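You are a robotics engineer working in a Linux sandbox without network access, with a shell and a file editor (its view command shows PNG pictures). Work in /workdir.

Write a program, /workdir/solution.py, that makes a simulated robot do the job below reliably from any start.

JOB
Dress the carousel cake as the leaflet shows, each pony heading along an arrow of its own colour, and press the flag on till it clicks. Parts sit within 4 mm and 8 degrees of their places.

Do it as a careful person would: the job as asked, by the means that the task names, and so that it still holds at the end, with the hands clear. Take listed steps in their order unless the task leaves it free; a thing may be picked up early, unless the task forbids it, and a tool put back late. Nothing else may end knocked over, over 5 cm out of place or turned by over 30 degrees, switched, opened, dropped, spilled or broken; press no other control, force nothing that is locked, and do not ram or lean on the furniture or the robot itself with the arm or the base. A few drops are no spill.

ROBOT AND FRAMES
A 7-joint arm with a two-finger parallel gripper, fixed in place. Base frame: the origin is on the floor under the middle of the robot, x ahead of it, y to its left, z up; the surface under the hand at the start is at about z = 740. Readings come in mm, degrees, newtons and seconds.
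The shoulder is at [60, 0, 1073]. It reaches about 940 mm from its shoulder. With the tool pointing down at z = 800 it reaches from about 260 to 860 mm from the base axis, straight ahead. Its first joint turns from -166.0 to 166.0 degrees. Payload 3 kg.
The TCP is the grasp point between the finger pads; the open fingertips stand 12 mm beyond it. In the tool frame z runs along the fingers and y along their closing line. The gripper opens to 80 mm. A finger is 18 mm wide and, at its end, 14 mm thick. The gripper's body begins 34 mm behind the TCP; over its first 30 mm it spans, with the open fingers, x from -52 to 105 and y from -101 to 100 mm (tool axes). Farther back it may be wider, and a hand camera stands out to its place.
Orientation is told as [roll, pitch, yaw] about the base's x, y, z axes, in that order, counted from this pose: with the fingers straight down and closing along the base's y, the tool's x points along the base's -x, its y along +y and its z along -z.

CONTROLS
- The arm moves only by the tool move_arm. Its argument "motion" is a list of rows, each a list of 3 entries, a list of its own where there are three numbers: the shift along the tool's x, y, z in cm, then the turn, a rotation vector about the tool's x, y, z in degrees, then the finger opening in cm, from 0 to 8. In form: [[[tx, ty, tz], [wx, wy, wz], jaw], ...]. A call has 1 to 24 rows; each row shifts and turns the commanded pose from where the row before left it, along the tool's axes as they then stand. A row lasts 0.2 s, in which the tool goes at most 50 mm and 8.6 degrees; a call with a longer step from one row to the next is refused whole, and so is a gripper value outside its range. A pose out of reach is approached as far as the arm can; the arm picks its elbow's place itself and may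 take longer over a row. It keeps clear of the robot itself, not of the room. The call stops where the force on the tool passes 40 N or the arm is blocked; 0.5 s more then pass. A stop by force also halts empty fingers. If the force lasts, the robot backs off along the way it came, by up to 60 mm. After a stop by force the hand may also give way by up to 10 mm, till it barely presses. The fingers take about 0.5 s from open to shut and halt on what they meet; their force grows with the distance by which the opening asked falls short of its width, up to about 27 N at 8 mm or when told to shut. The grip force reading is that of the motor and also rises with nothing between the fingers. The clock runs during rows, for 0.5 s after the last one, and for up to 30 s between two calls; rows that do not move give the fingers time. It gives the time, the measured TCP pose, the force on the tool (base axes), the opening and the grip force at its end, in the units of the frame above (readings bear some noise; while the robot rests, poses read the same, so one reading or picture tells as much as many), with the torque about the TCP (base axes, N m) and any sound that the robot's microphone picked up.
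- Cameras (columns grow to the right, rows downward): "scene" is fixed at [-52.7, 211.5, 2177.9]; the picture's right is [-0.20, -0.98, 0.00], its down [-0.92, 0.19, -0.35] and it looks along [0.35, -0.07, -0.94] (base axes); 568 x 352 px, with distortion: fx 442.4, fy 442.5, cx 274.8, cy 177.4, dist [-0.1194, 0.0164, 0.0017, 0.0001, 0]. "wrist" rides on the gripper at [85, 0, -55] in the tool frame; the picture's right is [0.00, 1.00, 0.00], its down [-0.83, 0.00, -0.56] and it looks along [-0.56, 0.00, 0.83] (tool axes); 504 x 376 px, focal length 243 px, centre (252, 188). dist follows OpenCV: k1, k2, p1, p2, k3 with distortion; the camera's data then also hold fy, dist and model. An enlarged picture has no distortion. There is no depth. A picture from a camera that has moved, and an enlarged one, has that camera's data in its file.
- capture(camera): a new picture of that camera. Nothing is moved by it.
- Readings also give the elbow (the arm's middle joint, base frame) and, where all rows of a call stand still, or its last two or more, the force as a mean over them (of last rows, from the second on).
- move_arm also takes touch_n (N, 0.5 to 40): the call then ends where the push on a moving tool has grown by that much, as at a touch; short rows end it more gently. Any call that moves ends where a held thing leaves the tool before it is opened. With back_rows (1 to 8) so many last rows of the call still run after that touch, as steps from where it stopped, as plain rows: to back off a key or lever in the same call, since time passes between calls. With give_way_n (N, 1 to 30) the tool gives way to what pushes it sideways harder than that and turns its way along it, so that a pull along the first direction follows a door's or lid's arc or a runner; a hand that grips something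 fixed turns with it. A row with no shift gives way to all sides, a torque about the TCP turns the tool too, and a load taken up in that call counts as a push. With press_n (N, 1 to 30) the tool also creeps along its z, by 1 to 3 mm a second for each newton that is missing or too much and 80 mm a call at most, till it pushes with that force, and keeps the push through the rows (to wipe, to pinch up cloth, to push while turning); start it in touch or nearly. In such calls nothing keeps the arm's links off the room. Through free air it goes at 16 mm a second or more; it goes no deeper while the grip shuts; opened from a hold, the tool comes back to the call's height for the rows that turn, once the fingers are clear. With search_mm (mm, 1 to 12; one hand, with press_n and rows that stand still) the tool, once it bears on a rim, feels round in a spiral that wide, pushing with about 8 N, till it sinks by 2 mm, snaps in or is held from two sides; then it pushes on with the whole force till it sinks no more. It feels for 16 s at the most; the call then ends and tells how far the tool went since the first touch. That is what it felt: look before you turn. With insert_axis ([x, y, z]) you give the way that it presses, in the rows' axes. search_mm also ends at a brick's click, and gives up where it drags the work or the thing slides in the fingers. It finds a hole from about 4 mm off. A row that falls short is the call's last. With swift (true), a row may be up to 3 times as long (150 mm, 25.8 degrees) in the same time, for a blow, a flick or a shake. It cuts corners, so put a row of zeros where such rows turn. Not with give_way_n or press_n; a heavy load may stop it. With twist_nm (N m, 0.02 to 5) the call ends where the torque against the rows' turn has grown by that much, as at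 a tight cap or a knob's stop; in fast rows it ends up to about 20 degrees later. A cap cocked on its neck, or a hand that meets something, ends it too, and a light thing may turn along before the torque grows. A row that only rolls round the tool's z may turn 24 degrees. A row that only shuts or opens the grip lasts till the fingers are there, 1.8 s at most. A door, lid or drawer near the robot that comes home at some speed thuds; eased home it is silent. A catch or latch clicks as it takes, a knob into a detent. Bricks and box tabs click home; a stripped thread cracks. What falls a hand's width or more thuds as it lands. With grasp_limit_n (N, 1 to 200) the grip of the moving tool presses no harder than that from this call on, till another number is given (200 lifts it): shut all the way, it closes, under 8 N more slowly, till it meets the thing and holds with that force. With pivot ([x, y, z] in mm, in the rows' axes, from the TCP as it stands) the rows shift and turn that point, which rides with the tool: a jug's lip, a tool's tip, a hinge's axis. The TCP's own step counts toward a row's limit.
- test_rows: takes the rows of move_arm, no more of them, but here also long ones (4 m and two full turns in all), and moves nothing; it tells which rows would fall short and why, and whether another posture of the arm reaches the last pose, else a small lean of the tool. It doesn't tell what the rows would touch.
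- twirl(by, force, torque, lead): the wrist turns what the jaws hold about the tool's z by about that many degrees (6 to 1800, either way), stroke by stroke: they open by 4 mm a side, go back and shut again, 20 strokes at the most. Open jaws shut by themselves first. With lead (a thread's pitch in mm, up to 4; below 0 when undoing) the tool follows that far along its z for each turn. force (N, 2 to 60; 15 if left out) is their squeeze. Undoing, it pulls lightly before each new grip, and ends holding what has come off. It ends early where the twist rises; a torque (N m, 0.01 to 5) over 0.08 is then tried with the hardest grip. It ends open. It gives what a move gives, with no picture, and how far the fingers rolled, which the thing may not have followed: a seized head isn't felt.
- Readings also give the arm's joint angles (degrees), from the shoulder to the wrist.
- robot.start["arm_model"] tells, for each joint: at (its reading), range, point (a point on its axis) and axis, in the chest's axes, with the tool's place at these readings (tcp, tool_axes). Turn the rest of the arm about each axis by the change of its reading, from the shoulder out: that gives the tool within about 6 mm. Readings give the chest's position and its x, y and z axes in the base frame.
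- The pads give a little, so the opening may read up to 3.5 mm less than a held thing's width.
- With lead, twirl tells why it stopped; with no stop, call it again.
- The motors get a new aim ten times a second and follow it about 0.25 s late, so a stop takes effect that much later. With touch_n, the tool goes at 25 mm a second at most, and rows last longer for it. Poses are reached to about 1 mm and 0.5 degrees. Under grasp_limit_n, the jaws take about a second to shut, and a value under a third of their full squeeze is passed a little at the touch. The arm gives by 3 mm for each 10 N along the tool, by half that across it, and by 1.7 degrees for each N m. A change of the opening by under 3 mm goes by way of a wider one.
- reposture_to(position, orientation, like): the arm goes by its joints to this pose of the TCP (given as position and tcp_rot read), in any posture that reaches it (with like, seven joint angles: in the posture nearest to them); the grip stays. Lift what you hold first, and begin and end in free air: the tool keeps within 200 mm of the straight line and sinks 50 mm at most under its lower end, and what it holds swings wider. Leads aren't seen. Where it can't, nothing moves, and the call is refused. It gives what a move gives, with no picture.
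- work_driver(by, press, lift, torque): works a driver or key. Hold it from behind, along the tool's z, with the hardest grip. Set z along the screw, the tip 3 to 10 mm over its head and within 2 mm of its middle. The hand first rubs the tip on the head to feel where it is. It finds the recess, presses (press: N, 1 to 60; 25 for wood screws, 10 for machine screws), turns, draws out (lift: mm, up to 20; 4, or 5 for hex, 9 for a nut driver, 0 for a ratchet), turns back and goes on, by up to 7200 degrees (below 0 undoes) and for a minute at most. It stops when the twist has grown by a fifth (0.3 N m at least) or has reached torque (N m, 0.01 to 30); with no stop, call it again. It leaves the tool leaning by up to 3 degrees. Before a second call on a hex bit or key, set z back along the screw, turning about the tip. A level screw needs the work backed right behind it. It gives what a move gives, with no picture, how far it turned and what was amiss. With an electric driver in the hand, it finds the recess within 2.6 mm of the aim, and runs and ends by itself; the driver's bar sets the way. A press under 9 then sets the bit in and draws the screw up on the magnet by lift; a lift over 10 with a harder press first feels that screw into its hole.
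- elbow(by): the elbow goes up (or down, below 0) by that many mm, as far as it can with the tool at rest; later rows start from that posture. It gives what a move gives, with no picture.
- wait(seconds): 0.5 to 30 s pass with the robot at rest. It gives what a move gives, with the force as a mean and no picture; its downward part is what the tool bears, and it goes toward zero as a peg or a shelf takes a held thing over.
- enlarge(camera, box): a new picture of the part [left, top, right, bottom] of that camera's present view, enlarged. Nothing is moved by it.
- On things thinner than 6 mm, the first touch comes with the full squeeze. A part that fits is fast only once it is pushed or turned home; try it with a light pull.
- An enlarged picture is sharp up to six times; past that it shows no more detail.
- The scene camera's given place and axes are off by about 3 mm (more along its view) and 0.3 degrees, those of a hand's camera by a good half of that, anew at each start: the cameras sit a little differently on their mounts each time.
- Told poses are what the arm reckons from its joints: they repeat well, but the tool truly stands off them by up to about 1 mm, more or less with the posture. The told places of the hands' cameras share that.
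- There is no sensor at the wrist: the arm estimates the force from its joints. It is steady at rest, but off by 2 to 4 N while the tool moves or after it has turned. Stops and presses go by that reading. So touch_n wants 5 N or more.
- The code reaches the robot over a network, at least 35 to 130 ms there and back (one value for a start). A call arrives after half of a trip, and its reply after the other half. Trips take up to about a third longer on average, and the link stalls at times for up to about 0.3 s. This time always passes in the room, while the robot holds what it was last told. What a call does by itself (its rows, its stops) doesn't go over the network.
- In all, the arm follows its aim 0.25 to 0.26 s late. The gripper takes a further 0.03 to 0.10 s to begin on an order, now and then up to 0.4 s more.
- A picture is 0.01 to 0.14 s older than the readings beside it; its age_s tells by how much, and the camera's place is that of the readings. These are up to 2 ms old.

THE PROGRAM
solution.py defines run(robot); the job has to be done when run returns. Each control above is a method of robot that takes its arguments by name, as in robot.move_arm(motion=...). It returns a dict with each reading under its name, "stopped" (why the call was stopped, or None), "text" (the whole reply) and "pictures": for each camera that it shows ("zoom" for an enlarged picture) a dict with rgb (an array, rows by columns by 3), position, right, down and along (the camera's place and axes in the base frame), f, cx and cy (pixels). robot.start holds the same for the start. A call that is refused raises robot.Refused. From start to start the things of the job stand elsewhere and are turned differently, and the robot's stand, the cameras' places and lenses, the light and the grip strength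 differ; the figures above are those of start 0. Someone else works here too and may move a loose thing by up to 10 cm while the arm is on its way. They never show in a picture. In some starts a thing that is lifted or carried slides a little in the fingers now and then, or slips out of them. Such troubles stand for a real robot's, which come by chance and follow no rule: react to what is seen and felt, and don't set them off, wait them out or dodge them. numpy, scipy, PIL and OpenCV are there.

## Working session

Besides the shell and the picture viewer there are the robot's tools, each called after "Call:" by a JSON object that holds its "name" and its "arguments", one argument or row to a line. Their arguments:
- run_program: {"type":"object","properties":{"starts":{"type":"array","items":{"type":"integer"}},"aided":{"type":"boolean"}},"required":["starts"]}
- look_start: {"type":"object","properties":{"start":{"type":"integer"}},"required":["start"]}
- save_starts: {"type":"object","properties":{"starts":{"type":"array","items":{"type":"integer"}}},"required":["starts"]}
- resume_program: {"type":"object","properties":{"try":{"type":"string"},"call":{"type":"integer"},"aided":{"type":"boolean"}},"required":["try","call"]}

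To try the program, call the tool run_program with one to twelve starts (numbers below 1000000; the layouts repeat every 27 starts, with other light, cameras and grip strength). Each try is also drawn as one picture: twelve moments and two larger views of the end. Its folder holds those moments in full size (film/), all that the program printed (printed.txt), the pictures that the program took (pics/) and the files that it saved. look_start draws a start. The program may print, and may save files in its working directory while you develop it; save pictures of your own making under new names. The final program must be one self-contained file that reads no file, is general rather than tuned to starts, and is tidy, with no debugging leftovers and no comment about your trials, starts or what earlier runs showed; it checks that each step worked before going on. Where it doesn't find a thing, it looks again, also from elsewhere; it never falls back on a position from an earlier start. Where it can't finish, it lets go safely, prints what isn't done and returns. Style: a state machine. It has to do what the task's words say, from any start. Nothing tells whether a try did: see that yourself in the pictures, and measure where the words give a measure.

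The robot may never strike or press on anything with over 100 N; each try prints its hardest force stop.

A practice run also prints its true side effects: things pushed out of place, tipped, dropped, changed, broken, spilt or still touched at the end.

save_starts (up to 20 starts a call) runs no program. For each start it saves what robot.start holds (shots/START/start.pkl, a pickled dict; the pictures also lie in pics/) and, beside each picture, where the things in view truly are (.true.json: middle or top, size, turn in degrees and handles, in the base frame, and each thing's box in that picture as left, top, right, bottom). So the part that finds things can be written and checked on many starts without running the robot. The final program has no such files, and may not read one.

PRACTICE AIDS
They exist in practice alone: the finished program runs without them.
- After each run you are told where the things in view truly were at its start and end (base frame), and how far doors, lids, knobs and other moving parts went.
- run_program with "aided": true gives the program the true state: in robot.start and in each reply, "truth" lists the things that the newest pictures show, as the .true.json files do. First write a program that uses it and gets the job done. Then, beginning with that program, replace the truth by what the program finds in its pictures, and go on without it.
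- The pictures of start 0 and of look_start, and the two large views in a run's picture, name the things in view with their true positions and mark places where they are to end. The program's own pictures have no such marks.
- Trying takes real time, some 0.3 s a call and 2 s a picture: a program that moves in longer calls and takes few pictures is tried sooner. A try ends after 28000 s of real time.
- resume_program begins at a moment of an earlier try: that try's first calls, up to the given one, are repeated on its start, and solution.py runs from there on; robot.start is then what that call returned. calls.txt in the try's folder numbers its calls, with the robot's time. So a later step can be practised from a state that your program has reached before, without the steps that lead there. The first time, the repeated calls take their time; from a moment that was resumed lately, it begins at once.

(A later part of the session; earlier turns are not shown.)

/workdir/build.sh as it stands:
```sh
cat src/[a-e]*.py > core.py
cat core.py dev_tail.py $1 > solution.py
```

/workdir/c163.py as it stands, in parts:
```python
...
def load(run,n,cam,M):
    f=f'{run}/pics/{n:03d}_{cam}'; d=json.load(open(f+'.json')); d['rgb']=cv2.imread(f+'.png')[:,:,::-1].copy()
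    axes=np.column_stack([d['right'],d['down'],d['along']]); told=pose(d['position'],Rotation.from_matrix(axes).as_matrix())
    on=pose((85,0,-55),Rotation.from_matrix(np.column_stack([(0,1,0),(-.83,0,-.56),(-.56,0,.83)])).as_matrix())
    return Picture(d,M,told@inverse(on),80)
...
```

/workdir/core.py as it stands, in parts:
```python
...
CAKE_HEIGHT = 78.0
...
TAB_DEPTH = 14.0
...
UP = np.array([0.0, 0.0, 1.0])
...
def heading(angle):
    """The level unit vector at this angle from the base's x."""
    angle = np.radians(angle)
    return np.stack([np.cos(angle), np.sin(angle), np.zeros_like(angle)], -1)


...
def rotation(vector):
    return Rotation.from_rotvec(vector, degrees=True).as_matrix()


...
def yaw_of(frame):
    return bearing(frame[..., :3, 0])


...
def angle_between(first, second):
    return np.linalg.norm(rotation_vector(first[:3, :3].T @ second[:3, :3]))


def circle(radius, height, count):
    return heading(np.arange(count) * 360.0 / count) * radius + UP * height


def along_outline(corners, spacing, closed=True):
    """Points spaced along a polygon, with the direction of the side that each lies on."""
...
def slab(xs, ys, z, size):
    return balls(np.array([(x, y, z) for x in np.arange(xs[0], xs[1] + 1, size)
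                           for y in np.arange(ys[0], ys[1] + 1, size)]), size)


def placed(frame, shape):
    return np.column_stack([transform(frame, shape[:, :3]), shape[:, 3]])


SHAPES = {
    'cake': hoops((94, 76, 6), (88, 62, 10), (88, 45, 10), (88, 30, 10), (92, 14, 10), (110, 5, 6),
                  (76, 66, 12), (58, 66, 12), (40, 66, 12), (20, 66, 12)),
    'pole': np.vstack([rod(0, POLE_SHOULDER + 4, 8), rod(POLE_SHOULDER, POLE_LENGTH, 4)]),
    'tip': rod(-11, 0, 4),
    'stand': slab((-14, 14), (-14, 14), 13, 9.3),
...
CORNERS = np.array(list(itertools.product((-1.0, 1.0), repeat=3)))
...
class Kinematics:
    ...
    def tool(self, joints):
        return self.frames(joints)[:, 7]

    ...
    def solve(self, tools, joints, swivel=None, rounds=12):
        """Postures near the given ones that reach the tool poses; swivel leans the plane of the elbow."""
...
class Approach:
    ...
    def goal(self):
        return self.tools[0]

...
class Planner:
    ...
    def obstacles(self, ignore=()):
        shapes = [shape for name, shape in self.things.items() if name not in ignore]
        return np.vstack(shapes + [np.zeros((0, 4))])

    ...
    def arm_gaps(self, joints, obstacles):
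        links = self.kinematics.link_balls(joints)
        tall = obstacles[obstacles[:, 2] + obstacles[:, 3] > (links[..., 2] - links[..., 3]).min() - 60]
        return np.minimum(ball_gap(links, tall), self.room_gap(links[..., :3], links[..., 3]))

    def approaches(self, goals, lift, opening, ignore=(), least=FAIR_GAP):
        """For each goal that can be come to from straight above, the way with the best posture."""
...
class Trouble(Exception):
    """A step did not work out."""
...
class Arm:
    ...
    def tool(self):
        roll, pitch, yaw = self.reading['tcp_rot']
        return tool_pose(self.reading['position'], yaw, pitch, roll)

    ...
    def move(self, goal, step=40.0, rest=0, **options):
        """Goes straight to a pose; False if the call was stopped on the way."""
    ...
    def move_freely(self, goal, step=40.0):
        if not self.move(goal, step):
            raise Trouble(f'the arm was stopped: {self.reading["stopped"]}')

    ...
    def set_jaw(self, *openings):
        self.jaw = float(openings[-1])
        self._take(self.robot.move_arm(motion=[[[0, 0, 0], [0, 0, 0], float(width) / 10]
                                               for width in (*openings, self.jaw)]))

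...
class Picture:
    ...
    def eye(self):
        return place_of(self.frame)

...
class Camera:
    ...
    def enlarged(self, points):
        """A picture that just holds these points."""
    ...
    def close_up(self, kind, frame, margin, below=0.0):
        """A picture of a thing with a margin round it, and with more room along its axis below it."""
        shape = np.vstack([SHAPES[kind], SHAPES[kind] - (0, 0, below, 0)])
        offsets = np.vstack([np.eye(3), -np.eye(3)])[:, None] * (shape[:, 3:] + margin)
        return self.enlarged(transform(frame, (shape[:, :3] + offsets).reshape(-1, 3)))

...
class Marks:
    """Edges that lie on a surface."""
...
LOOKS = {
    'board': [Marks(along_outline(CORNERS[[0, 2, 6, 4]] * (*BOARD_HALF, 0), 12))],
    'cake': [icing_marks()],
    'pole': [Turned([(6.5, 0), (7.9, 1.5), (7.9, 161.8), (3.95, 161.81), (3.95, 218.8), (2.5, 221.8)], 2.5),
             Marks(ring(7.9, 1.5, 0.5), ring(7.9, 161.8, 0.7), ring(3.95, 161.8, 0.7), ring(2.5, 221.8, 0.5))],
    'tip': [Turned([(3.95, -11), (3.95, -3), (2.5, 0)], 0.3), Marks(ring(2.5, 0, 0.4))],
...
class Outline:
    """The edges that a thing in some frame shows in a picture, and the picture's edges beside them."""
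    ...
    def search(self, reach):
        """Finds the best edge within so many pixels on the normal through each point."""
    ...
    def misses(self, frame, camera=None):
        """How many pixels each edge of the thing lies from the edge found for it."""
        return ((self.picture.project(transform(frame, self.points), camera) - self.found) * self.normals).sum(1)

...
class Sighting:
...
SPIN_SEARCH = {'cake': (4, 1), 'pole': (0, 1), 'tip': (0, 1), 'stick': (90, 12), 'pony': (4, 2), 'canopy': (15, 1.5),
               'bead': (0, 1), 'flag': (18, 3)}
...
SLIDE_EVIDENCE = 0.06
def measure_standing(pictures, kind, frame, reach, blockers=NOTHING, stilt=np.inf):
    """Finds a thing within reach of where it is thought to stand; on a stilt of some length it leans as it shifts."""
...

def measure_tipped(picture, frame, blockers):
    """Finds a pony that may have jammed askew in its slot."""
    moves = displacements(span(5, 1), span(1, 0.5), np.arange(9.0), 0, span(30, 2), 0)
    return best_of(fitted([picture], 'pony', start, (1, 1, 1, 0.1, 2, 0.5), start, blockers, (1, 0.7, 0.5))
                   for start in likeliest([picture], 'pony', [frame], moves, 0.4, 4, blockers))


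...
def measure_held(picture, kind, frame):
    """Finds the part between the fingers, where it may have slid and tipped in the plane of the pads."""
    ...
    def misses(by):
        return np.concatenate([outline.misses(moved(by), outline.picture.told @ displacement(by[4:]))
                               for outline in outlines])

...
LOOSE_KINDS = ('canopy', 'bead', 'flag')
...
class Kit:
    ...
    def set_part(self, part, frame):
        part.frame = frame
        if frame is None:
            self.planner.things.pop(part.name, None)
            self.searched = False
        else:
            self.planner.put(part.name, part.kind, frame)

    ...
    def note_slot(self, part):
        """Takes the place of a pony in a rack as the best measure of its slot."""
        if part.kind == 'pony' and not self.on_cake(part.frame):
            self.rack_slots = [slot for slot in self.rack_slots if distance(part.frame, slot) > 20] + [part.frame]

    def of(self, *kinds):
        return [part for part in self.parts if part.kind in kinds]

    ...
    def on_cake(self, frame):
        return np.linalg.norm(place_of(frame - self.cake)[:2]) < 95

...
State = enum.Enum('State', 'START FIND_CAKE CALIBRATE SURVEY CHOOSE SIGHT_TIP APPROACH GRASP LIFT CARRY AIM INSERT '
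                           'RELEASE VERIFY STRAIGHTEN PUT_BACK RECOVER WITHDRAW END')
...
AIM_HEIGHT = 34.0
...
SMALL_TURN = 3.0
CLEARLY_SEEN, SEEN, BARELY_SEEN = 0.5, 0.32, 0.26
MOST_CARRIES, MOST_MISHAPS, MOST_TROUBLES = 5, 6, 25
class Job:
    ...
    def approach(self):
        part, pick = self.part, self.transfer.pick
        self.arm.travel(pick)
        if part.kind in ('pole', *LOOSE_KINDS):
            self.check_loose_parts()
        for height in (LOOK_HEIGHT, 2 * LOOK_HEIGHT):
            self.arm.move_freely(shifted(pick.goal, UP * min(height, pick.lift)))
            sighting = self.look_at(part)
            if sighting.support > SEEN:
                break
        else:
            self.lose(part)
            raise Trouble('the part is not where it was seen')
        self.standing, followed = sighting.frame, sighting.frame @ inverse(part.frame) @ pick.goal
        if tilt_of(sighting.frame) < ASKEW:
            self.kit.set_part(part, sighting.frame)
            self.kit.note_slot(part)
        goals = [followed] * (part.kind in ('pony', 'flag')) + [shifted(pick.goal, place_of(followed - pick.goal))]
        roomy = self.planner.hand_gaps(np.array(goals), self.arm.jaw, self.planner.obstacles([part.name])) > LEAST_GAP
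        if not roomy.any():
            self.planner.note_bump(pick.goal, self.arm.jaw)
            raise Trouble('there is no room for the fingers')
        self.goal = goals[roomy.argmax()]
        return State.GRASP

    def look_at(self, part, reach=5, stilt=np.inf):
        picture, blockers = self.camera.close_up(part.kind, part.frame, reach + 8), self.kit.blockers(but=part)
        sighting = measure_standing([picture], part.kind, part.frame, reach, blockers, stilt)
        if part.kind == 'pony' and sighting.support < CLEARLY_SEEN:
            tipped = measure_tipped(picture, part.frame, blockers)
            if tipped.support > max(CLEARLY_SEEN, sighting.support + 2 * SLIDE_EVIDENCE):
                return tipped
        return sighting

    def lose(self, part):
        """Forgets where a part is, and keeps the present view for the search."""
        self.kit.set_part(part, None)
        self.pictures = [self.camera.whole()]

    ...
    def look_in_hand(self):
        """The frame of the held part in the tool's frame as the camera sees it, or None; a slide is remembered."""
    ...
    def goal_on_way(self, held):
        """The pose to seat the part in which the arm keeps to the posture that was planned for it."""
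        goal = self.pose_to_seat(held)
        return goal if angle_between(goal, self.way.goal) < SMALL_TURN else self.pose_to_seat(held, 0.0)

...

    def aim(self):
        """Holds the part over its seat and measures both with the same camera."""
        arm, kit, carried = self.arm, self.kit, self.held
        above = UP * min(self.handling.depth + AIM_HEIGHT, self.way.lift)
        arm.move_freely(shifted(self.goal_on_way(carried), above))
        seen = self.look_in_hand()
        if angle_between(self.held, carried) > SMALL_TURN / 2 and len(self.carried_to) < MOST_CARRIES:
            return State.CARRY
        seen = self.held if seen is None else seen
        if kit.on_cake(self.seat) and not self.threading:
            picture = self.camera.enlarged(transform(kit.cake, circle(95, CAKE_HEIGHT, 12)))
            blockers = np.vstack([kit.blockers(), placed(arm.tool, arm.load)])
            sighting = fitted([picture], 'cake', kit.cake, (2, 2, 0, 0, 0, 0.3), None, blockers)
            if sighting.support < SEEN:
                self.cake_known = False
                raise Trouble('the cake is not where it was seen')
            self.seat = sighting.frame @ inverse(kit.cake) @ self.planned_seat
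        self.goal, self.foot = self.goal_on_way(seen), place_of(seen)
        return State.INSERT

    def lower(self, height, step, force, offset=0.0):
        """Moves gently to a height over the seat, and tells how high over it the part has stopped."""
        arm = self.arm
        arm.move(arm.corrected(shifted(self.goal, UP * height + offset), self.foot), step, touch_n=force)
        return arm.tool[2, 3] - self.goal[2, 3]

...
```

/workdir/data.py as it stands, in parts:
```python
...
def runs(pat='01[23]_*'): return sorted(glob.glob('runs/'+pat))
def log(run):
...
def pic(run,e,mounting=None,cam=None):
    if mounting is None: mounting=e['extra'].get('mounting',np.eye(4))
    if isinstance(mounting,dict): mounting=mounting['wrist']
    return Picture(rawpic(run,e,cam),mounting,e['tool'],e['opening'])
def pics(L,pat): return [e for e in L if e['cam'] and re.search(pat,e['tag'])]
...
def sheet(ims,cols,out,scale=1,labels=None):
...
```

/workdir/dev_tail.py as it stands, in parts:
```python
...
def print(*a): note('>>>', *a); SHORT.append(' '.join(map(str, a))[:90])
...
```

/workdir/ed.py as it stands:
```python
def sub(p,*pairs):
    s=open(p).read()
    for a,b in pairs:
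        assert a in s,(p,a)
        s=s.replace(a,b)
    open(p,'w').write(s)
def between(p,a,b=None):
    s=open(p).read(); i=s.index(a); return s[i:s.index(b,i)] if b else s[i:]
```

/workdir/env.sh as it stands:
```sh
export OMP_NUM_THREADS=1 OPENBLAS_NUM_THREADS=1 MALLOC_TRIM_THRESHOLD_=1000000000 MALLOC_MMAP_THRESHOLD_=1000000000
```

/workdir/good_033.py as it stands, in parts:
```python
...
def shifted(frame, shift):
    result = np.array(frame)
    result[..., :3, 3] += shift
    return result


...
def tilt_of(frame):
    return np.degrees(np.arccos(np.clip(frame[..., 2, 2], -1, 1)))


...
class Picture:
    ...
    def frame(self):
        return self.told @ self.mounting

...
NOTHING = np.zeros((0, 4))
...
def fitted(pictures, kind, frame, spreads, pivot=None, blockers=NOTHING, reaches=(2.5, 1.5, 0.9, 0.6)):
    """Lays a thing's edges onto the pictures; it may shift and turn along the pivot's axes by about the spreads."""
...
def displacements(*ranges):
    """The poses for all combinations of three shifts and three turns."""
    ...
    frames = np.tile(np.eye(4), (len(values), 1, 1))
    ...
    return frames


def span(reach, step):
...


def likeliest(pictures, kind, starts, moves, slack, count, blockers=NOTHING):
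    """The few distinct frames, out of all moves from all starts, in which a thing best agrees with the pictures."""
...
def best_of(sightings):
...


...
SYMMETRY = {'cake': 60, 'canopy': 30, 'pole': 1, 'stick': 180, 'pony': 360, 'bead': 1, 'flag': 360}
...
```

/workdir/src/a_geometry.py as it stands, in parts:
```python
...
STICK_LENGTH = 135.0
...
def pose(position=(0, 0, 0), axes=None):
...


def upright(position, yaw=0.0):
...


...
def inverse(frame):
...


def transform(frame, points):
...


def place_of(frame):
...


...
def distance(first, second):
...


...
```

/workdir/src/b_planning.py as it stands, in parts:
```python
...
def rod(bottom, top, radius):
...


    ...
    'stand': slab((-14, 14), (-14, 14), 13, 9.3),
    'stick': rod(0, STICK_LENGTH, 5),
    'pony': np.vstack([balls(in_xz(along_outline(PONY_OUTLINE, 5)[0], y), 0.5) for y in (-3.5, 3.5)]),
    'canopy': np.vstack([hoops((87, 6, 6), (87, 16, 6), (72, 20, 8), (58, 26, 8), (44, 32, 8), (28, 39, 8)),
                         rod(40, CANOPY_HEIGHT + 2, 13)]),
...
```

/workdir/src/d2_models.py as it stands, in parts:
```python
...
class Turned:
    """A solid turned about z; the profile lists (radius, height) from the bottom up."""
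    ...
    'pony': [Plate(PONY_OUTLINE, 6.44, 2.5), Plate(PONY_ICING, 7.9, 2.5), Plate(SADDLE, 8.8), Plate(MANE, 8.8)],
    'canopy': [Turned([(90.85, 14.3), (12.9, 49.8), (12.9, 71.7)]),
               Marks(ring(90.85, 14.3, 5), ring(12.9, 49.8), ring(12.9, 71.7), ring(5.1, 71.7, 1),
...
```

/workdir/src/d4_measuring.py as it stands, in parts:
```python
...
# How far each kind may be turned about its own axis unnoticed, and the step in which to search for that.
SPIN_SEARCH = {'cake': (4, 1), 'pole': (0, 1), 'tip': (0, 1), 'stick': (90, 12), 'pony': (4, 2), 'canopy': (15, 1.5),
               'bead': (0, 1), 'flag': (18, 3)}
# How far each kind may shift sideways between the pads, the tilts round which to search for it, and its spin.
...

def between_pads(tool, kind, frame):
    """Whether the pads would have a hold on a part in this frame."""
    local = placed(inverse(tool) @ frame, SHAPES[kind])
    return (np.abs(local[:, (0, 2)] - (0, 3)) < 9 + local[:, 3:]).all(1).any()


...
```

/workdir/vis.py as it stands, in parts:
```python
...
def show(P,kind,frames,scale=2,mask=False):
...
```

```bash
cd /workdir; cat > vslot.py <<'E'
from data import *
import vis
LOOKS['slot']=[Marks(along_outline(CORNERS[[0,2,6,4]]*(13.5,4.5,0)+UP*TAB_DEPTH,1))]
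cases=[]
for r in runs('025_*')+runs('026_*')+runs('035_*'):
    if not os.path.exists(r+'/log.pkl'): continue
    L=log(r)
    for e in pics(L,'pony.*:AIM'):
        s=e['extra']['seat']
        if s[2,3]<770: cases.append((r,e,s))
pickle.dump(cases,open('/tmp/slots.pkl','wb')); print(len(cases))
ims=[];lab=[]
for r,e,s in cases[::max(1,len(cases)//12)][:12]:
    P=pic(r,e); ims.append(vis.show(P,'slot',[s],1)); lab.append(r[5:]+' %d'%e['n'])
sheet(ims,4,'/tmp/a.png',0.95,lab)
E
. ./env.sh; python vslot.py
```

```text
40
```

View /tmp/a.png

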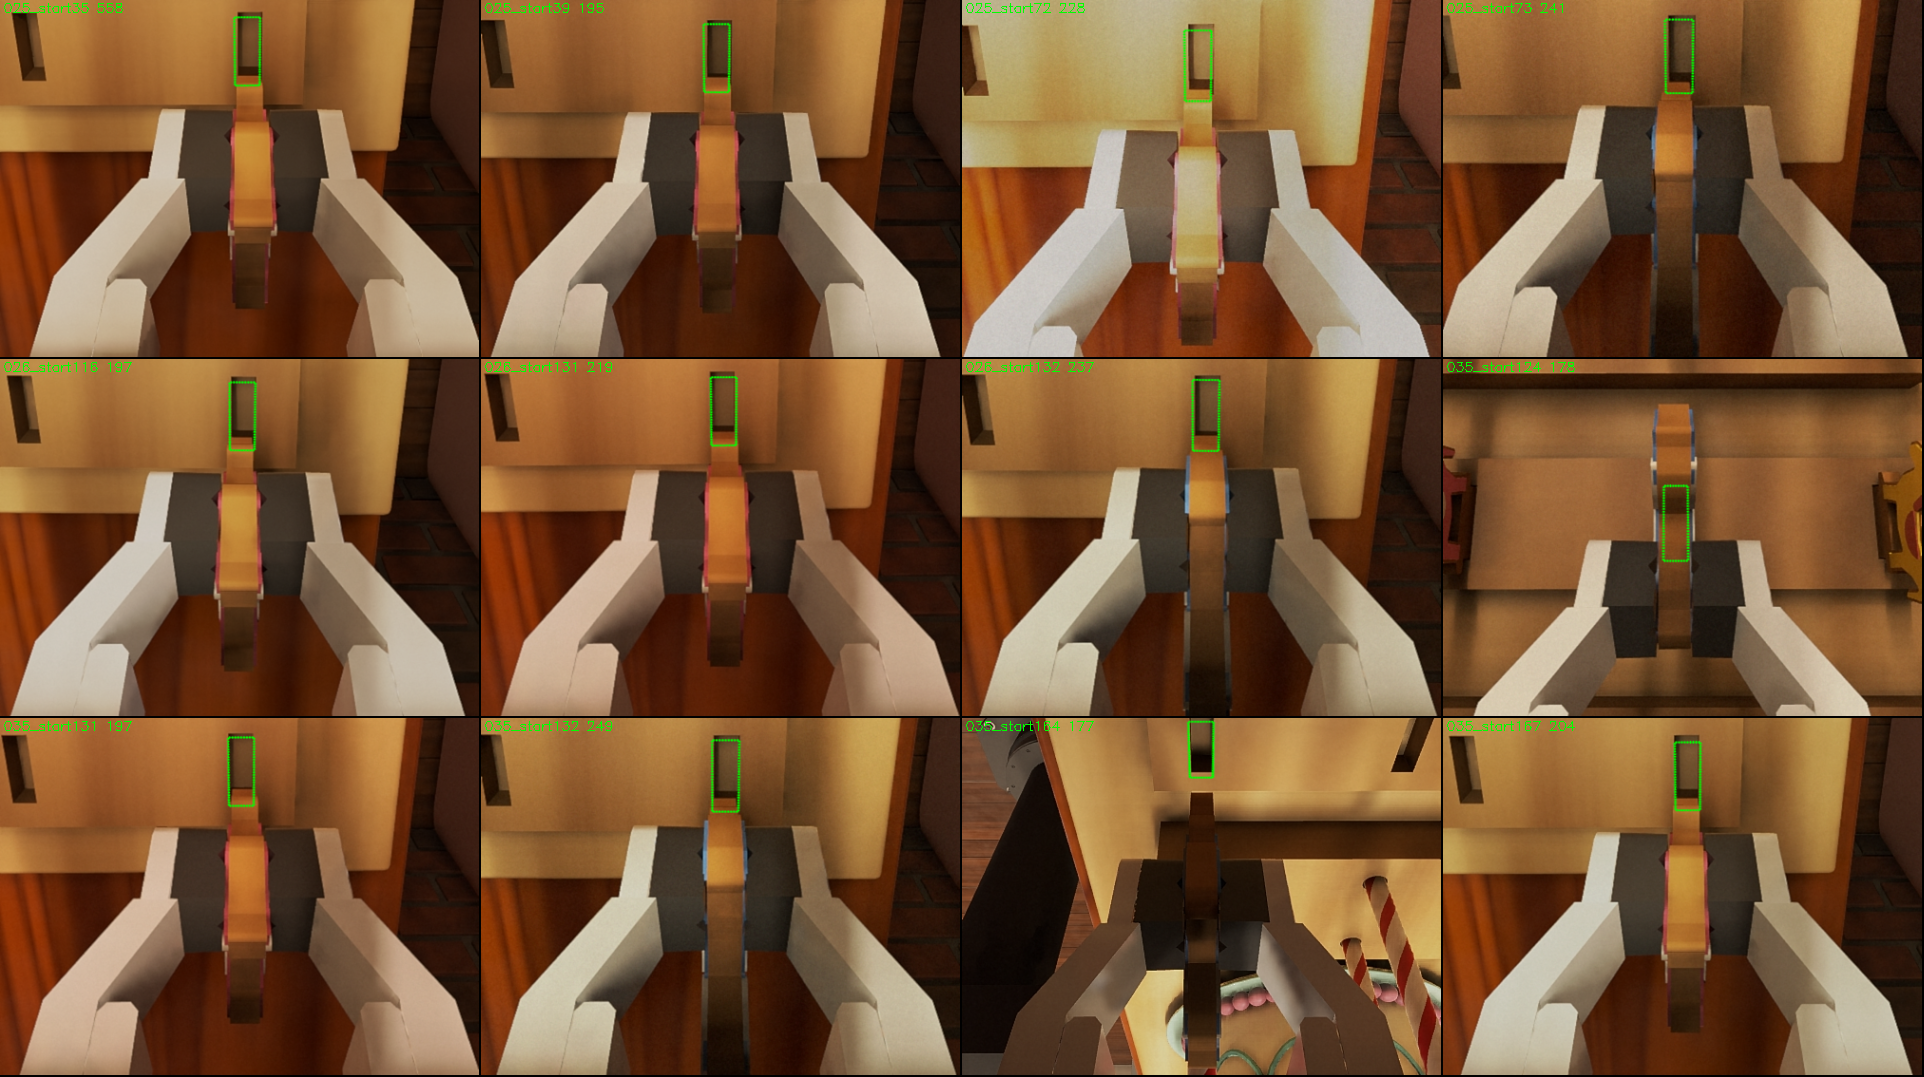

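```bash
cd /workdir; cat > vslot2.py <<'E'
from data import *
import vis
from multiprocessing import Pool
def model(l,w,z): return [Marks(along_outline(CORNERS[[0,2,6,4]]*(l,w,0)+UP*z,1))]
SHAPES['slot']=slab((-10,10),(0,0),14,5); SPIN_SEARCH['slot']=(0,1)
def one(r):
    L=log(r); slots=[]; out=[]
    for e in L:
        if re.search('pony.*:GRASP',e['tag']) and e['extra']['frame'][2,3]<770 and all(distance(e['extra']['frame'],s)>20 for s in slots): slots.append(e['extra']['frame'])
    for e in pics(L,'stick.*:(LIFT|APPROACH)'):
        P=pic(r,e)
        for s in slots:
            LOOKS['slot']=model(13.5,4.5,15)
            o=Outline(P,'slot',s)
            if o.share<0.99 or o.scale<1.3: continue
            sg=measure_standing([P],'slot',s,3)
            if sg.support<0.5: continue
            d=place_of(inverse(s)@sg.frame); v=transform(inverse(s),P.eye[None])[0]-UP*15
            o=Outline(P,'slot',sg.frame).search(2); m=o.misses(sg.frame)
            out_n=np.sign(((o.pixels-o.pixels.mean(0))*o.normals).sum(1)); ends=np.abs(o.directions[:,1])>0.5; ok=o.strength>0.6
            out.append((*d,v[0]/v[2],v[1]/v[2],sg.support,np.median((m*out_n)[ends&ok])/o.scale,np.median((m*out_n)[~ends&ok])/o.scale,s[2,3]))
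    return out
if __name__=='__main__':
    A=np.array(sum(Pool(12).map(one,runs('035_*')),[])); print(A.shape); A=A[np.isfinite(A).all(1)]
    for i in (0,1): print('axis',i,np.polyfit(A[:,3+i],A[:,i],1).round(2),'sd',(A[:,i]-np.polyval(np.polyfit(A[:,3+i],A[:,i],1),A[:,3+i])).std().round(2),'slope range',A[:,3+i].min().round(2),A[:,3+i].max().round(2))
    print(np.median(A,0).round(2))
E
. ./env.sh; nproc; python vslot2.py 2>&1 | tail -5; grep -n "PONY_OUTLINE\|TAB_DEPTH" src/a_geometry.py; sed -n '/^PONY_OUTLINE/,/)])/p' src/a_geometry.py
```

```text
1
(74, 9)
axis 0 [ 4.12 -0.02] sd 0.65 slope range -1.23 1.07
axis 1 [4.12 0.02] sd 0.49 slope range -0.61 0.82
[ 2.8600e+00  3.0000e-01 -1.9000e-01  7.3000e-01  2.0000e-01  7.6000e-01
  1.3000e-01  1.8000e-01  7.5178e+02]
24:TAB_DEPTH = 14.0
32:PONY_OUTLINE = np.array([
PONY_OUTLINE = np.array([
    (-13, 0), (13, 0), (13, 14), (17.8, 14), (17.8, 17.7), (13.8, 19), (12.9, 29.7), (16, 35), (17, 42.9), (22, 39.9),
    (24.7, 42.3), (24.95, 45.4), (18, 54.5), (17.5, 58.5), (16.2, 59.2), (13.9, 56.6), (8.9, 55.4), (5, 49.7),
    (2.3, 41.65), (-6.2, 41.6), (-13, 43.4), (-17, 42), (-21.3, 44.05), (-24.9, 39.6), (-25, 29.5), (-22.3, 29.3),
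    (-20.7, 37.2), (-17.6, 34), (-16, 28), (-16.5, 20), (-17.8, 17.7), (-17.8, 14), (-13, 14)])
```

```bash
cd /workdir; sed -i 's/model(13.5,4.5,15)/model(13.5,4.5,11)/; s/UP\*15/UP*11/' vslot2.py; . ./env.sh; python vslot2.py 2>&1 | tail -4;  sed -i 's/model(13.5,4.5,11)/model(13.5,4.4,10)/; s/UP\*11/UP*10/' vslot2.py; python vslot2.py 2>&1 | tail -4
```

```text
axis 0 [ 0.64 -0.02] sd 0.65 slope range -1.22 1.2
axis 1 [0.31 0.03] sd 0.48 slope range -0.74 0.82
[ 2.8000e-01  5.0000e-02 -6.0000e-02  7.1000e-01 -1.0000e-02  8.7000e-01
 -4.0000e-02  1.3000e-01  7.5178e+02]
axis 0 [-0.26 -0.04] sd 0.66 slope range -1.21 1.2
axis 1 [-0.61  0.  ] sd 0.47 slope range -0.74 0.82
[-8.0000e-02 -6.0000e-02  4.0000e-02  7.1000e-01 -1.0000e-02  9.2000e-01
 -8.0000e-02  2.0000e-02  7.5178e+02]
```

```bash
cd /workdir; cat > vslot3.py <<'E'
from data import *
LOOKS['slot']=[Marks(along_outline(CORNERS[[0,2,6,4]]*(13.5,4.4,0)+UP*10.3,1))]
SHAPES['slot']=slab((-10,10),(0,0),10,5); SPIN_SEARCH['slot']=(0,1)
LG={}
for r,e,s in pickle.load(open('/tmp/slots.pkl','rb')):
    L=LG.setdefault(r,None) or log(r); LG={r:L}
    P=pic(r,e); held=e['extra']['held']
    rel=[x for x in L if x['n']>e['n'] and x['tag'].endswith('RELEASE')][:1]
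    if not rel: continue
    h=measure_held(P,'pony',e['tool']@held); seen=inverse(e['tool'])@h.frame
    bl=placed(h.frame,SHAPES['pony']+(0,0,0,3))
    g=measure_standing([P],'slot',s,3,bl); sh=Outline(P,'slot',s,bl).share
    fin=rel[0]['tool']@seen
    print(r[5:],e['n'],f'share {sh:.2f} sup {g.support:.2f}','old err',place_of(inverse(s)@fin).round(1),'new err',place_of(inverse(g.frame)@fin).round(1) if g.support else '', rel[0]['n']-e['n'])
E
. ./env.sh; python vslot3.py
```

```text
025_start35 558 share 0.68 sup 0.94 old err [-0.2 -0.3  0.3] new err [-0.6  0.7  0.2] 5
025_start36 94 share 0.24 sup 0.94 old err [ 0.8 -0.4  0.4] new err [ 1.2 -0.2  0.4] 4
025_start36 117 share 0.01 sup 0.00 old err [ 2.1 -1.9  2.5] new err  4
025_start39 195 share 0.62 sup 0.94 old err [ 0.7 -1.  -1.1] new err [ 0.8  0.1 -1.2] 11
025_start39 202 share 0.60 sup 0.89 old err [ 0.1 -0.2  0.8] new err [-0.1  0.4  0.6] 4
025_start72 183 share 0.65 sup 0.93 old err [-0.8  0.8 -0.5] new err [-1.3 -0.1 -0.6] 4
025_start72 228 share 0.62 sup 0.86 old err [ 1.  -2.7  0.3] new err [ 0.3 -1.5  0.2] 26
025_start72 235 share 0.68 sup 0.86 old err [-0.9 -2.9 -0.4] new err [-1.2 -1.7 -0.5] 19
025_start73 197 share 0.62 sup 0.86 old err [0.1 0.2 0.4] new err [ 0.1 -1.2  0.4] 4
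025_start73 241 share 0.67 sup 0.86 old err [-0.3  0.2  2.1] new err [-0.3 -0.8  2. ] 11
025_start73 248 share 0.68 sup 0.86 old err [0.4 0.2 1.6] new err [ 0.  -0.7  1.6] 4
026_start113 266 share 0.62 sup 0.93 old err [0.3 0.5 0.6] new err [0.4 0.4 0.6] 4
026_start116 197 share 0.60 sup 0.91 old err [ 1.5 -0.5  0.4] new err [ 0.9 -0.1  0.3] 11
026_start116 204 share 0.62 sup 0.93 old err [ 0.3 -0.   0.5] new err [0.2 0.4 0.4] 4
026_start125 125 share 0.01 sup 0.00 old err [ 0.4 -0.4 -1.4] new err  4
026_start131 219 share 0.62 sup 0.94 old err [-1.1  0.1  0.5] new err [-1.8 -0.3  0.4] 4
026_start132 73 share 0.00 sup 0.00 old err [-0.6 -0.3 -0.4] new err  4
026_start132 192 share 0.65 sup 0.75 old err [0.  0.3 0.2] new err [0.2 0.3 0.3] 4
026_start132 237 share 0.60 sup 0.94 old err [ 0.3  0.2 -0.4] new err [ 0.5 -0.4 -0.5] 4
035_start123 105 share 0.51 sup 0.89 old err [ 0.   0.3 -0.3] new err [ 0.9  0.3 -0.3] 4
035_start124 98 share 0.49 sup 0.93 old err [ 0.7 -0.  -0.4] new err [ 1.5 -0.2 -0.4] 4
035_start124 178 share 0.00 sup 0.00 old err [-0.4  0.6  0.1] new err  4
035_start124 247 share 0.01 sup 0.00 old err [-0.  -0.5 -0.4] new err  4
035_start130 208 share 0.35 sup 0.80 old err [-0.3  0.1 -2.1] new err [-0.4 -0.  -2.2] 4
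035_start131 197 share 0.62 sup 0.88 old err [-0.2  0.4  0.4] new err [-0.2  0.3  0.4] 4
035_start132 106 share 0.60 sup 0.72 old err [ 0.1 -0.3  0.6] new err [-0.1 -0.3  0.7] 4
035_start132 204 share 0.65 sup 0.79 old err [ 0.2 -0.3 -0.3] new err [ 0.3 -0.4 -0.2] 4
035_start132 249 share 0.62 sup 0.94 old err [ 0.1 -0.1 -0.4] new err [ 0.3 -0.5 -0.5] 11
035_start132 256 share 0.62 sup 0.94 old err [ 0.2 -0.2 -0.5] new err [ 0.2 -0.6 -0.5] 4
035_start164 170 share 0.85 sup 0.94 old err [2.  0.6 0.3] new err [1.3 0.7 0.2] 11
035_start164 177 share 0.82 sup 0.95 old err [0.5 0.4 1.1] new err [0.3 0.1 0.9] 4
035_start164 223 share 0.65 sup 0.94 old err [ 0.3 -1.   0.8] new err [-1.1 -0.6  0.6] 4
035_start164 268 share 0.82 sup 0.92 old err [-1.  -0.  -0.3] new err [ 0.6  0.8 -0.3] 5
035_start167 204 share 0.62 sup 0.90 old err [ 2.5 -1.  -0.2] new err [ 1.3 -1.2 -0.3] 26
035_start167 211 share 0.62 sup 0.89 old err [ 2.2 -1.1  0.4] new err [ 1.4 -1.6  0.3] 19
035_start181 98 share 0.00 sup 0.00 old err [0.3 0.2 0.7] new err  8
035_start181 102 share 0.01 sup 0.00 old err [ 0.1  0.2 -0.1] new err  4
035_start181 220 share 0.65 sup 0.80 old err [-0.3  0.2  0.7] new err [-0.   0.5  0.7] 4
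035_start181 265 share 0.60 sup 0.88 old err [-1.9  0.5  1. ] new err [-1.8 -0.3  0.9] 29
035_start181 272 share 0.60 sup 0.90 old err [-2.   0.2  0.8] new err [-1.9 -0.3  0.7] 22
```

```bash
cd /workdir; cat ed.py; python - <<'E'
from ed import sub
sub('src/d4_measuring.py',
("""SPIN_SEARCH = {'cake': (4, 1), 'pole': (0, 1), 'tip': (0, 1), 'stick': (90, 12), 'pony': (4, 2), 'canopy': (15, 1.5),
               'bead': (0, 1), 'flag': (18, 3)}""",
"""SPIN_SEARCH = {'cake': (4, 1), 'pole': (0, 1), 'tip': (0, 1), 'stick': (90, 12), 'pony': (4, 2), 'slot': (0, 1),
               'canopy': (15, 1.5), 'bead': (0, 1), 'flag': (18, 3)}"""),
('''def between_pads(''','''def measure_leaning(picture, kind, frame, blockers):
    """Finds a stick or the pole that leans in its hole."""
    middle = pose(SHAPES[kind][:, :3].mean(0))
    shifts, tilts = span(6, 1.5), span(6, 80 / middle[2, 3])
    moves = middle @ displacements(shifts, shifts, 0, tilts, tilts, 0) @ inverse(middle)
    starts = [frame @ upright((0, 0, 0), spin) for spin in range(0, SYMMETRY[kind], 20)]
    spreads = (2, 2, 0.5, 2, 2, SPIN_SEARCH[kind][0] / 6)
    return best_of(fitted([picture], kind, start, spreads, start @ middle, blockers, (2, 1.2, 0.8, 0.6))
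                   for start in likeliest([picture], kind, starts, moves, 0.8, 4, blockers))


def between_pads('''))
sub('src/d2_models.py',
("""    'canopy': [Turned([(90.85""","""    'slot': [Marks(along_outline(CORNERS[[0, 2, 6, 4]] * (13.5, 4.4, 0) + UP * RACK_HEIGHT, 1))],
    'canopy': [Turned([(90.85"""))
sub('src/b_planning.py',
("""    'stick': rod(0, STICK_LENGTH, 5),
""","""    'stick': rod(0, STICK_LENGTH, 5),
    'slot': slab((-10, 10), (0, 0), RACK_HEIGHT, 5),
"""))
sub('src/a_geometry.py',("TAB_DEPTH = 14.0\n","TAB_DEPTH = 14.0\nRACK_HEIGHT = 10.3\n"))
E
. ./env.sh; sh build.sh; cp good_033.py solution.py; sed -n 1,45p src/a_geometry.py
cat > v36.py <<'E'
from data import *
import vis,time
r='runs/035_start36'; L=log(r)
E={e['n']:e for e in L if e['cam']}; ims=[]
for n in (211,226,228,252,254,279):
    e=E[n]; P=pic(r,e); t=time.time(); s=measure_leaning(P,'stick',e['extra']['frame'],NOTHING)
    print(n,round(s.support,2),place_of(s.frame).round(1),(s.frame[:3,2]*57.3).round(1),round(time.time()-t,1))
    ims.append(vis.show(P,'stick',[s.frame],1))
sheet(ims,3,'/tmp/a.png',1)
E
python v36.py
```

```text
def sub(p,*pairs):
    s=open(p).read()
    for a,b in pairs:
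        assert a in s,(p,a)
        s=s.replace(a,b)
    open(p,'w').write(s)
def between(p,a,b=None):
    s=open(p).read(); i=s.index(a); return s[i:s.index(b,i)] if b else s[i:]
"""Dress the carousel cake: pole, ponies, candy sticks, canopy, bead and flag, in the leaflet's order.

Lengths are in mm and angles in degrees, in the robot's base frame unless a name says otherwise.
"""
import copy
import enum
import functools
import itertools

import cv2
import numpy as np
from scipy import ndimage
from scipy.spatial.transform import Rotation

# ----------------------------------------------------------------------------------------------
# Sizes of the kit
# ----------------------------------------------------------------------------------------------
TABLE_Z = 740.0
BOARD_THICKNESS = 12.0
BOARD_HALF = (143.0, 440.0)
CAKE_HEIGHT = 78.0
RING_RADIUS = 70.0
HOLE_DEPTH = 26.0
TAB_DEPTH = 14.0
RACK_HEIGHT = 10.3
POLE_LENGTH = 222.0
POLE_SHOULDER = 162.0
STICK_LENGTH = 135.0
CANOPY_HEIGHT = 72.0
BEAD_HEIGHT = 20.0
BEAD_DEPTH = 32.0
FLAG_HEIGHT = 68.0
PONY_OUTLINE = np.array([
    (-13, 0), (13, 0), (13, 14), (17.8, 14), (17.8, 17.7), (13.8, 19), (12.9, 29.7), (16, 35), (17, 42.9), (22, 39.9),
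    (24.7, 42.3), (24.95, 45.4), (18, 54.5), (17.5, 58.5), (16.2, 59.2), (13.9, 56.6), (8.9, 55.4), (5, 49.7),
    (2.3, 41.65), (-6.2, 41.6), (-13, 43.4), (-17, 42), (-21.3, 44.05), (-24.9, 39.6), (-25, 29.5), (-22.3, 29.3),
    (-20.7, 37.2), (-17.6, 34), (-16, 28), (-16.5, 20), (-17.8, 17.7), (-17.8, 14), (-13, 14)])

UP = np.array([0.0, 0.0, 1.0])
LEVEL = np.array([1.0, 1.0, 0.0])
TOOL_DOWN = np.diag([-1.0, 1.0, -1.0])


# ----------------------------------------------------------------------------------------------
# Geometry
211 0.46 [127.6 484.1 750.5] [ 1.2 -3.2 57.2] 5.0
226 0.59 [130.2 475.4 751.4] [ 3.3  0.4 57.2] 3.9
228 0.42 [130.  480.5 751.5] [ 3.7 -1.6 57.2] 4.1
252 0.42 [127.6 486.1 751.5] [ 4.6 -4.2 57. ] 4.1
254 0.44 [128.9 482.5 751.5] [ 4.  -2.3 57.1] 4.5
279 0.62 [130.6 475.5 751.5] [ 3.4  0.3 57.2] 3.8
```

```bash
cd /workdir; python - <<'E'
from ed import sub, between
p='src/d4_measuring.py'
sub(p,(between(p,'def measure_leaning','def between_pads'),'''def measure_leaning(picture, kind, frame, blockers):
    """Finds a stick or the pole that leans in its hole."""
    shifts, tilts = span(1.5, 1.5), span(6, 100 / SHAPES[kind][-1, 2])
    starts = [frame @ upright((0, 0, 0), spin) for spin in range(0, SYMMETRY[kind], 15)]
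    spreads = (1, 1, 0.5, 1, 1, SPIN_SEARCH[kind][0] / 6)
    return best_of(fitted([picture], kind, start, spreads, start, blockers, (2, 1.2, 0.8, 0.6)) for start in likeliest(
        [picture], kind, starts, displacements(shifts, shifts, 0, tilts, tilts, 0), 0.8, 6, blockers))


'''))
E
. ./env.sh; sh build.sh; cp good_033.py solution.py
cat > v36.py <<'E'
from data import *
import vis,time
r='runs/035_start36'; L=log(r)
E={e['n']:e for e in L if e['cam']}; ims=[]
for n in (211,226,228,252,254,279,281):
  for off in ((0,0,0),(1.5,1.5,0),(-2,1,0)):
    e=E[n]; P=pic(r,e); t=time.time(); s=measure_leaning(P,'stick',shifted(E[226]['extra']['frame'],np.array(off)),NOTHING)
    print(n,round(s.support,2),place_of(s.frame).round(1),(s.frame[:3,2]*57.3).round(1),round(time.time()-t,1))
for r in runs('035_*')[:8]:
    L=log(r)
    for e in pics(L,'pole:(APPROACH|VERIFY)')[-2:]+pics(L,'stick.*:(APPROACH|VERIFY)')[2:4]:
        if e['call']!='enlarge': continue
        k=e['extra']['kind']; P=pic(r,e); f=e['extra']['frame']; a=measure_standing([P],k,f,4); t=time.time(); s=measure_leaning(P,k,f,NOTHING)
        print(r[5:],e['tag'],round(a.support,2),round(s.support,2),place_of(s.frame-a.frame).round(1),round(tilt_of(s.frame),1),round(time.time()-t,1))
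E
python v36.py
```

```text
211 0.6 [131.  475.8 751.2] [-0.2 -0.  57.3] 1.5
211 0.6 [131.  475.9 751.2] [-0.2 -0.  57.3] 1.3
211 0.6 [130.9 475.9 751.1] [-0.2 -0.  57.3] 1.3
226 0.59 [130.2 475.6 751.3] [ 3.3  0.4 57.2] 1.6
226 0.59 [130.2 475.5 751.3] [ 3.3  0.4 57.2] 1.3
226 0.59 [130.2 475.6 751.2] [ 3.3  0.4 57.2] 1.3
228 0.6 [130.8 475.2 751.3] [ 3.3  0.6 57.2] 1.4
228 0.6 [130.8 475.3 751.4] [ 3.3  0.6 57.2] 1.3
228 0.6 [130.8 475.3 751.3] [ 3.3  0.6 57.2] 1.4
252 0.58 [130.3 475.4 751.2] [ 3.4  0.3 57.2] 1.5
252 0.58 [130.3 475.3 751.3] [ 3.4  0.3 57.2] 1.5
252 0.58 [130.3 475.4 751.2] [ 3.4  0.3 57.2] 1.6
254 0.6 [130.4 475.7 751.2] [ 3.3  0.6 57.2] 1.7
254 0.6 [130.4 475.7 751.3] [ 3.3  0.6 57.2] 1.5
254 0.6 [130.5 475.6 751.4] [ 3.3  0.6 57.2] 1.7
279 0.62 [130.6 475.5 751.4] [ 3.4  0.4 57.2] 1.6
279 0.62 [130.6 475.5 751.5] [ 3.4  0.4 57.2] 1.4
279 0.62 [130.6 475.6 751.4] [ 3.4  0.4 57.2] 1.1
281 0.62 [130.9 475.8 751.3] [ 3.3  0.5 57.2] 1.1
281 0.62 [130.9 475.7 751.3] [ 3.3  0.5 57.2] 1.1
281 0.62 [130.9 475.7 751.4] [ 3.3  0.5 57.2] 1.2
035_start117 pole:APPROACH 0.66 0.67 [0.6 0.  0.2] 0.2 0.4
035_start117 pole:VERIFY 0.66 0.67 [0.2 0.2 0. ] 0.1 0.4
035_start117 stick 3:APPROACH 0.66 0.66 [ 0.   0.  -0.3] 0.2 1.2
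035_start117 stick 3:VERIFY 0.62 0.62 [-0.2  0.1 -0.1] 0.1 1.2
035_start123 pole:APPROACH 0.66 0.66 [-0.2 -0.9 -0.3] 0.4 0.4
035_start123 pole:VERIFY 0.69 0.7 [-0.2  0.  -0.1] 0.1 0.4
035_start123 stick 3:APPROACH 0.63 0.64 [-0.1 -0.1 -0.5] 0.3 1.2
035_start123 stick 3:VERIFY 0.57 0.56 [ 0.  -0.1 -0.3] 0.2 1.2
035_start124 pole:APPROACH 0.58 0.64 [-0.8 -0.9 -0.4] 0.5 0.4
035_start124 pole:VERIFY 0.62 0.65 [1.1 0.7 0.4] 0.5 0.4
035_start124 stick 3:APPROACH 0.64 0.65 [-0.2  0.1 -0.3] 0.1 1.1
035_start124 stick 3:VERIFY 0.6 0.6 [ 0.  -0.   0.1] 0.0 1.1
035_start125 pole:APPROACH 0.66 0.67 [0.1 0.4 0.2] 0.2 0.5
035_start125 pole:VERIFY 0.66 0.68 [-0.3  0.2  0.1] 0.1 0.4
035_start125 stick 3:APPROACH 0.64 0.65 [-0.1  0.  -0.3] 0.1 1.1
035_start125 stick 3:VERIFY 0.62 0.62 [-0.  -0.1 -0.1] 0.1 1.1
035_start130 pole:APPROACH 0.56 0.56 [-0.3  0.4 -0.2] 0.2 0.4
035_start130 pole:VERIFY 0.56 0.59 [ 2.4 -1.2 -0.1] 0.7 0.4
035_start130 stick 3:APPROACH 0.59 0.59 [-0.1  0.1  0.1] 0.1 1.2
035_start130 stick 3:VERIFY 0.54 0.55 [-0.1 -0.1  0.2] 0.1 1.1
035_start131 pole:APPROACH 0.54 0.59 [-1.7 -0.4 -0.4] 0.7 0.4
035_start131 pole:VERIFY 0.6 0.65 [ 0.1 -0.4  0.1] 0.1 0.4
035_start131 stick 3:APPROACH 0.61 0.63 [-0.1  0.3 -0.6] 0.3 1.1
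035_start131 stick 3:VERIFY 0.56 0.58 [ 0.   0.2 -0.5] 0.3 1.0
035_start132 pole:APPROACH 0.57 0.57 [-1.  -0.6 -0.4] 0.5 0.4
035_start132 pole:VERIFY 0.62 0.64 [ 2.2  2.3 -0.3] 1.0 0.4
035_start132 stick 3:APPROACH 0.59 0.59 [ 0.   0.1 -0.7] 0.3 1.0
035_start132 stick 3:VERIFY 0.54 0.55 [ 0.1 -0.  -0.5] 0.3 1.0
035_start164 pole:APPROACH 0.65 0.69 [ 0.2 -0.9  0.3] 0.4 0.4
035_start164 pole:VERIFY 0.66 0.66 [ 0.2 -0.1 -0.1] 0.0 0.4
035_start164 stick 3:APPROACH 0.61 0.64 [-0.4  0.  -0.2] 0.2 1.1
035_start164 stick 3:VERIFY 0.57 0.59 [-0.1  0.3  0.1] 0.2 1.0
```

```bash
cd /workdir; python - <<'E'
from ed import sub, between
p='src/e3_job.py'
sub(p,(between(p,"        if part.kind == 'pony' and sighting.support < CLEARLY_SEEN:\n            tipped","    def lose("),
'''        if part.kind in LOOSE_KINDS or sighting.support > CLEARLY_SEEN:
            return sighting
        askew = (measure_tipped if part.kind == 'pony' else measure_leaning)(picture, part.kind, part.frame, blockers)
        return askew if askew.support > max(sighting.support, SEEN) + 2 * SLIDE_EVIDENCE else sighting

'''),
("""            self.kit.set_part(part, sighting.frame)
            self.kit.note_slot(part)""","""            self.kit.set_part(part, upright(place_of(sighting.frame), yaw_of(sighting.frame)))
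            self.kit.note_slot(part)"""),
(between(p,"    def aim(self):","    def lower("),'''    def seat_as_seen(self):
        """The seat as the camera sees it past the held part."""
        kit, seat = self.kit, self.planned_seat
        blockers = np.vstack([kit.blockers(), placed(self.arm.tool, self.arm.load + (0, 0, 0, 3))])
        if kit.on_cake(seat):
            picture = self.camera.enlarged(transform(kit.cake, circle(95, CAKE_HEIGHT, 12)))
            sighting = fitted([picture], 'cake', kit.cake, (2, 2, 0, 0, 0, 0.3), None, blockers)
            if sighting.support < SEEN:
                self.cake_known = False
                raise Trouble('the cake is not where it was seen')
            return sighting.frame @ inverse(kit.cake) @ seat
        if self.part.kind == 'pony':
            sighting = measure_standing([self.camera.close_up('slot', seat, 25)], 'slot', seat, 3, blockers)
            return sighting.frame if sighting.support > CLEARLY_SEEN else seat
        return seat

    def aim(self):
        """Holds the part over its seat and measures both with the same camera."""
        carried, above = self.held, UP * min(self.handling.depth + AIM_HEIGHT, self.way.lift)
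        self.arm.move_freely(shifted(self.goal_on_way(carried), above))
        seen = self.look_in_hand()
        if angle_between(self.held, carried) > SMALL_TURN / 2 and len(self.carried_to) < MOST_CARRIES:
            return State.CARRY
        seen = self.held if seen is None else seen
        if not self.threading:
            self.seat = self.seat_as_seen()
        self.goal, self.foot = self.goal_on_way(seen), place_of(seen)
        return State.INSERT

'''))
sub('src/d4_measuring.py',("def measure_tipped(picture, frame, blockers):","def measure_tipped(picture, kind, frame, blockers):"),
("""fitted([picture], 'pony', start, (1, 1, 1, 0.1, 2, 0.5)""","""fitted([picture], kind, start, (1, 1, 1, 0.1, 2, 0.5)"""),
("likeliest([picture], 'pony', [frame], moves, 0.4","likeliest([picture], kind, [frame], moves, 0.4"))
E
. ./env.sh; sh build.sh; cp good_033.py solution.py; awk 'length>120' core.py
cat > vabs.py <<'E'
from data import *
import collections
R=collections.defaultdict(list); rng=np.random.default_rng(0)
for r in runs('035_*')+runs('025_*')[:6]:
    L=log(r)
    for pat in ('pole:(APPROACH|VERIFY)','stick.*:(APPROACH|VERIFY)','pony.*:(APPROACH|VERIFY)'):
        es=[e for e in pics(L,pat) if e['call']=='enlarge' and e['extra']['frame'] is not None]
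        for i in rng.permutation(len(es))[:2]:
            e=es[i]; k=e['extra']['kind']; P=pic(r,e); f=shifted(e['extra']['frame'],P.tool[:3,1]*rng.choice([-1,1])*28)
            R[k].append((measure_tipped if k=='pony' else measure_leaning)(P,k,f,NOTHING).support)
for k,v in R.items(): print(k,len(v),np.sort(v)[-6:].round(2),np.median(v).round(2))
E
python vabs.py; grep -n " 392\.\|39[0-2]\.[0-9]" runs/035_start36/calls.txt | cut -c1-120 | head; grep -l "has been moved\|not where it was seen" runs/*/printed.txt runs/*/out.txt 2>/dev/null
```

```text
pole 36 [0.16 0.16 0.17 0.18 0.18 0.21] 0.12
stick 36 [0.18 0.18 0.19 0.19 0.24 0.26] 0.16
pony 36 [0.15 0.15 0.15 0.16 0.17 0.17] 0.08
225:225 390.6 s move_arm
226:226 390.7 s enlarge
227:227 392.5 s move_arm
228:228 392.6 s enlarge
229:229 392.9 s capture
runs/025_start35/printed.txt
runs/026_start123/printed.txt
runs/026_start124/printed.txt
runs/026_start125/printed.txt
runs/032_start157/printed.txt
runs/032_start163/printed.txt
runs/033_start164/printed.txt
runs/035_start36/printed.txt
runs/025_start35/out.txt
runs/026_start123/out.txt
runs/026_start124/out.txt
runs/026_start125/out.txt
runs/035_start36/out.txt
```

```bash
cd /workdir; sed -i 's/max(sighting.support, SEEN) + 2/max(sighting.support, BARELY_SEEN) + 2/' src/e3_job.py; cat runs/032_start157/printed.txt | cut -c1-200; grep -c . runs/032_start157/calls.txt
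cat > hk5.py <<'E'

import re
DONE = set(); SC = {}
def once(key):
    if key in DONE: return False
    DONE.add(key); return True
def slide(job, by):
    arm = job.arm; w = arm.held_width; arm.held_width = None
    arm.set_jaw(w + 9); arm.move(arm.aim @ by, 5); arm.set_jaw(0); arm.held_width = w
def HOOK(job, name):
    if 's' not in SC:
        SC['s'] = int(re.findall(r'start(\d+)', os.getcwd())[-1]); SC['rng'] = np.random.default_rng(SC['s'])
    s, rng, kit, p, arm = SC['s'], SC['rng'], job.kit, job.part, job.arm
    if p is None: return
    n = sum(q.seated for q in kit.of(p.kind))
    if name == 'grasp' and arm.holding:
        if p.kind in ('stick', 'pole') and n % 2 == 0 and once((p.kind, n)):
            h = rng.uniform(15, 24); print('INJ', p.kind, round(h)); slide(job, pose((0, 0, -h)))
        elif p.kind == 'pony' and n % 3 == s % 3 and once((p.kind, n)):
            h, t = rng.uniform(2, 10), rng.uniform(-20, 20); by = pose((0, 0, -h), rotation([0, t, 0]))
            g = arm.aim @ by; ways = job.planner.approaches([g], 0, 22, [p.name])
            joints = job.planner.kinematics.solve(g[None], arm.joints[None])[0]
            if ways and job.planner.arm_gaps(joints, job.planner.obstacles())[0] > 15:
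                print('INJ', p.kind, round(h), round(t)); slide(job, by)
        elif p.kind in LOOSE_KINDS and once((p.kind, n)):
            h = {'canopy': rng.uniform(3, 7), 'bead': rng.uniform(2, 6), 'flag': rng.uniform(4, 14)}[p.kind]
            print('INJ', p.kind, round(h)); slide(job, pose((0, 0, -h)))
    if name == 'insert' and job.putting_back and p.kind in ('stick', 'pole') and arm.tool[2, 3] - job.goal[2, 3] < 3:
        print('INJ lean'); arm.move(shifted(arm.aim, heading(rng.uniform(0, 360)) * (8 if p.kind == 'stick' else 12)), 2, touch_n=6)
E
echo "resume_at('035_start36', 207)" > hk_r.py; . ./env.sh; sh build.sh hk5.py; python -c "import ast;ast.parse(open('solution.py').read())"
```

```text
LIFT, pink pony: the part has slid too far to be carried
The yellow pony stopped 3 mm short of its seat.
GRASP, bead: the fingers did not close on the part
APPROACH, bead: the part has been moved
The carousel is dressed and the flag has clicked.
498
```

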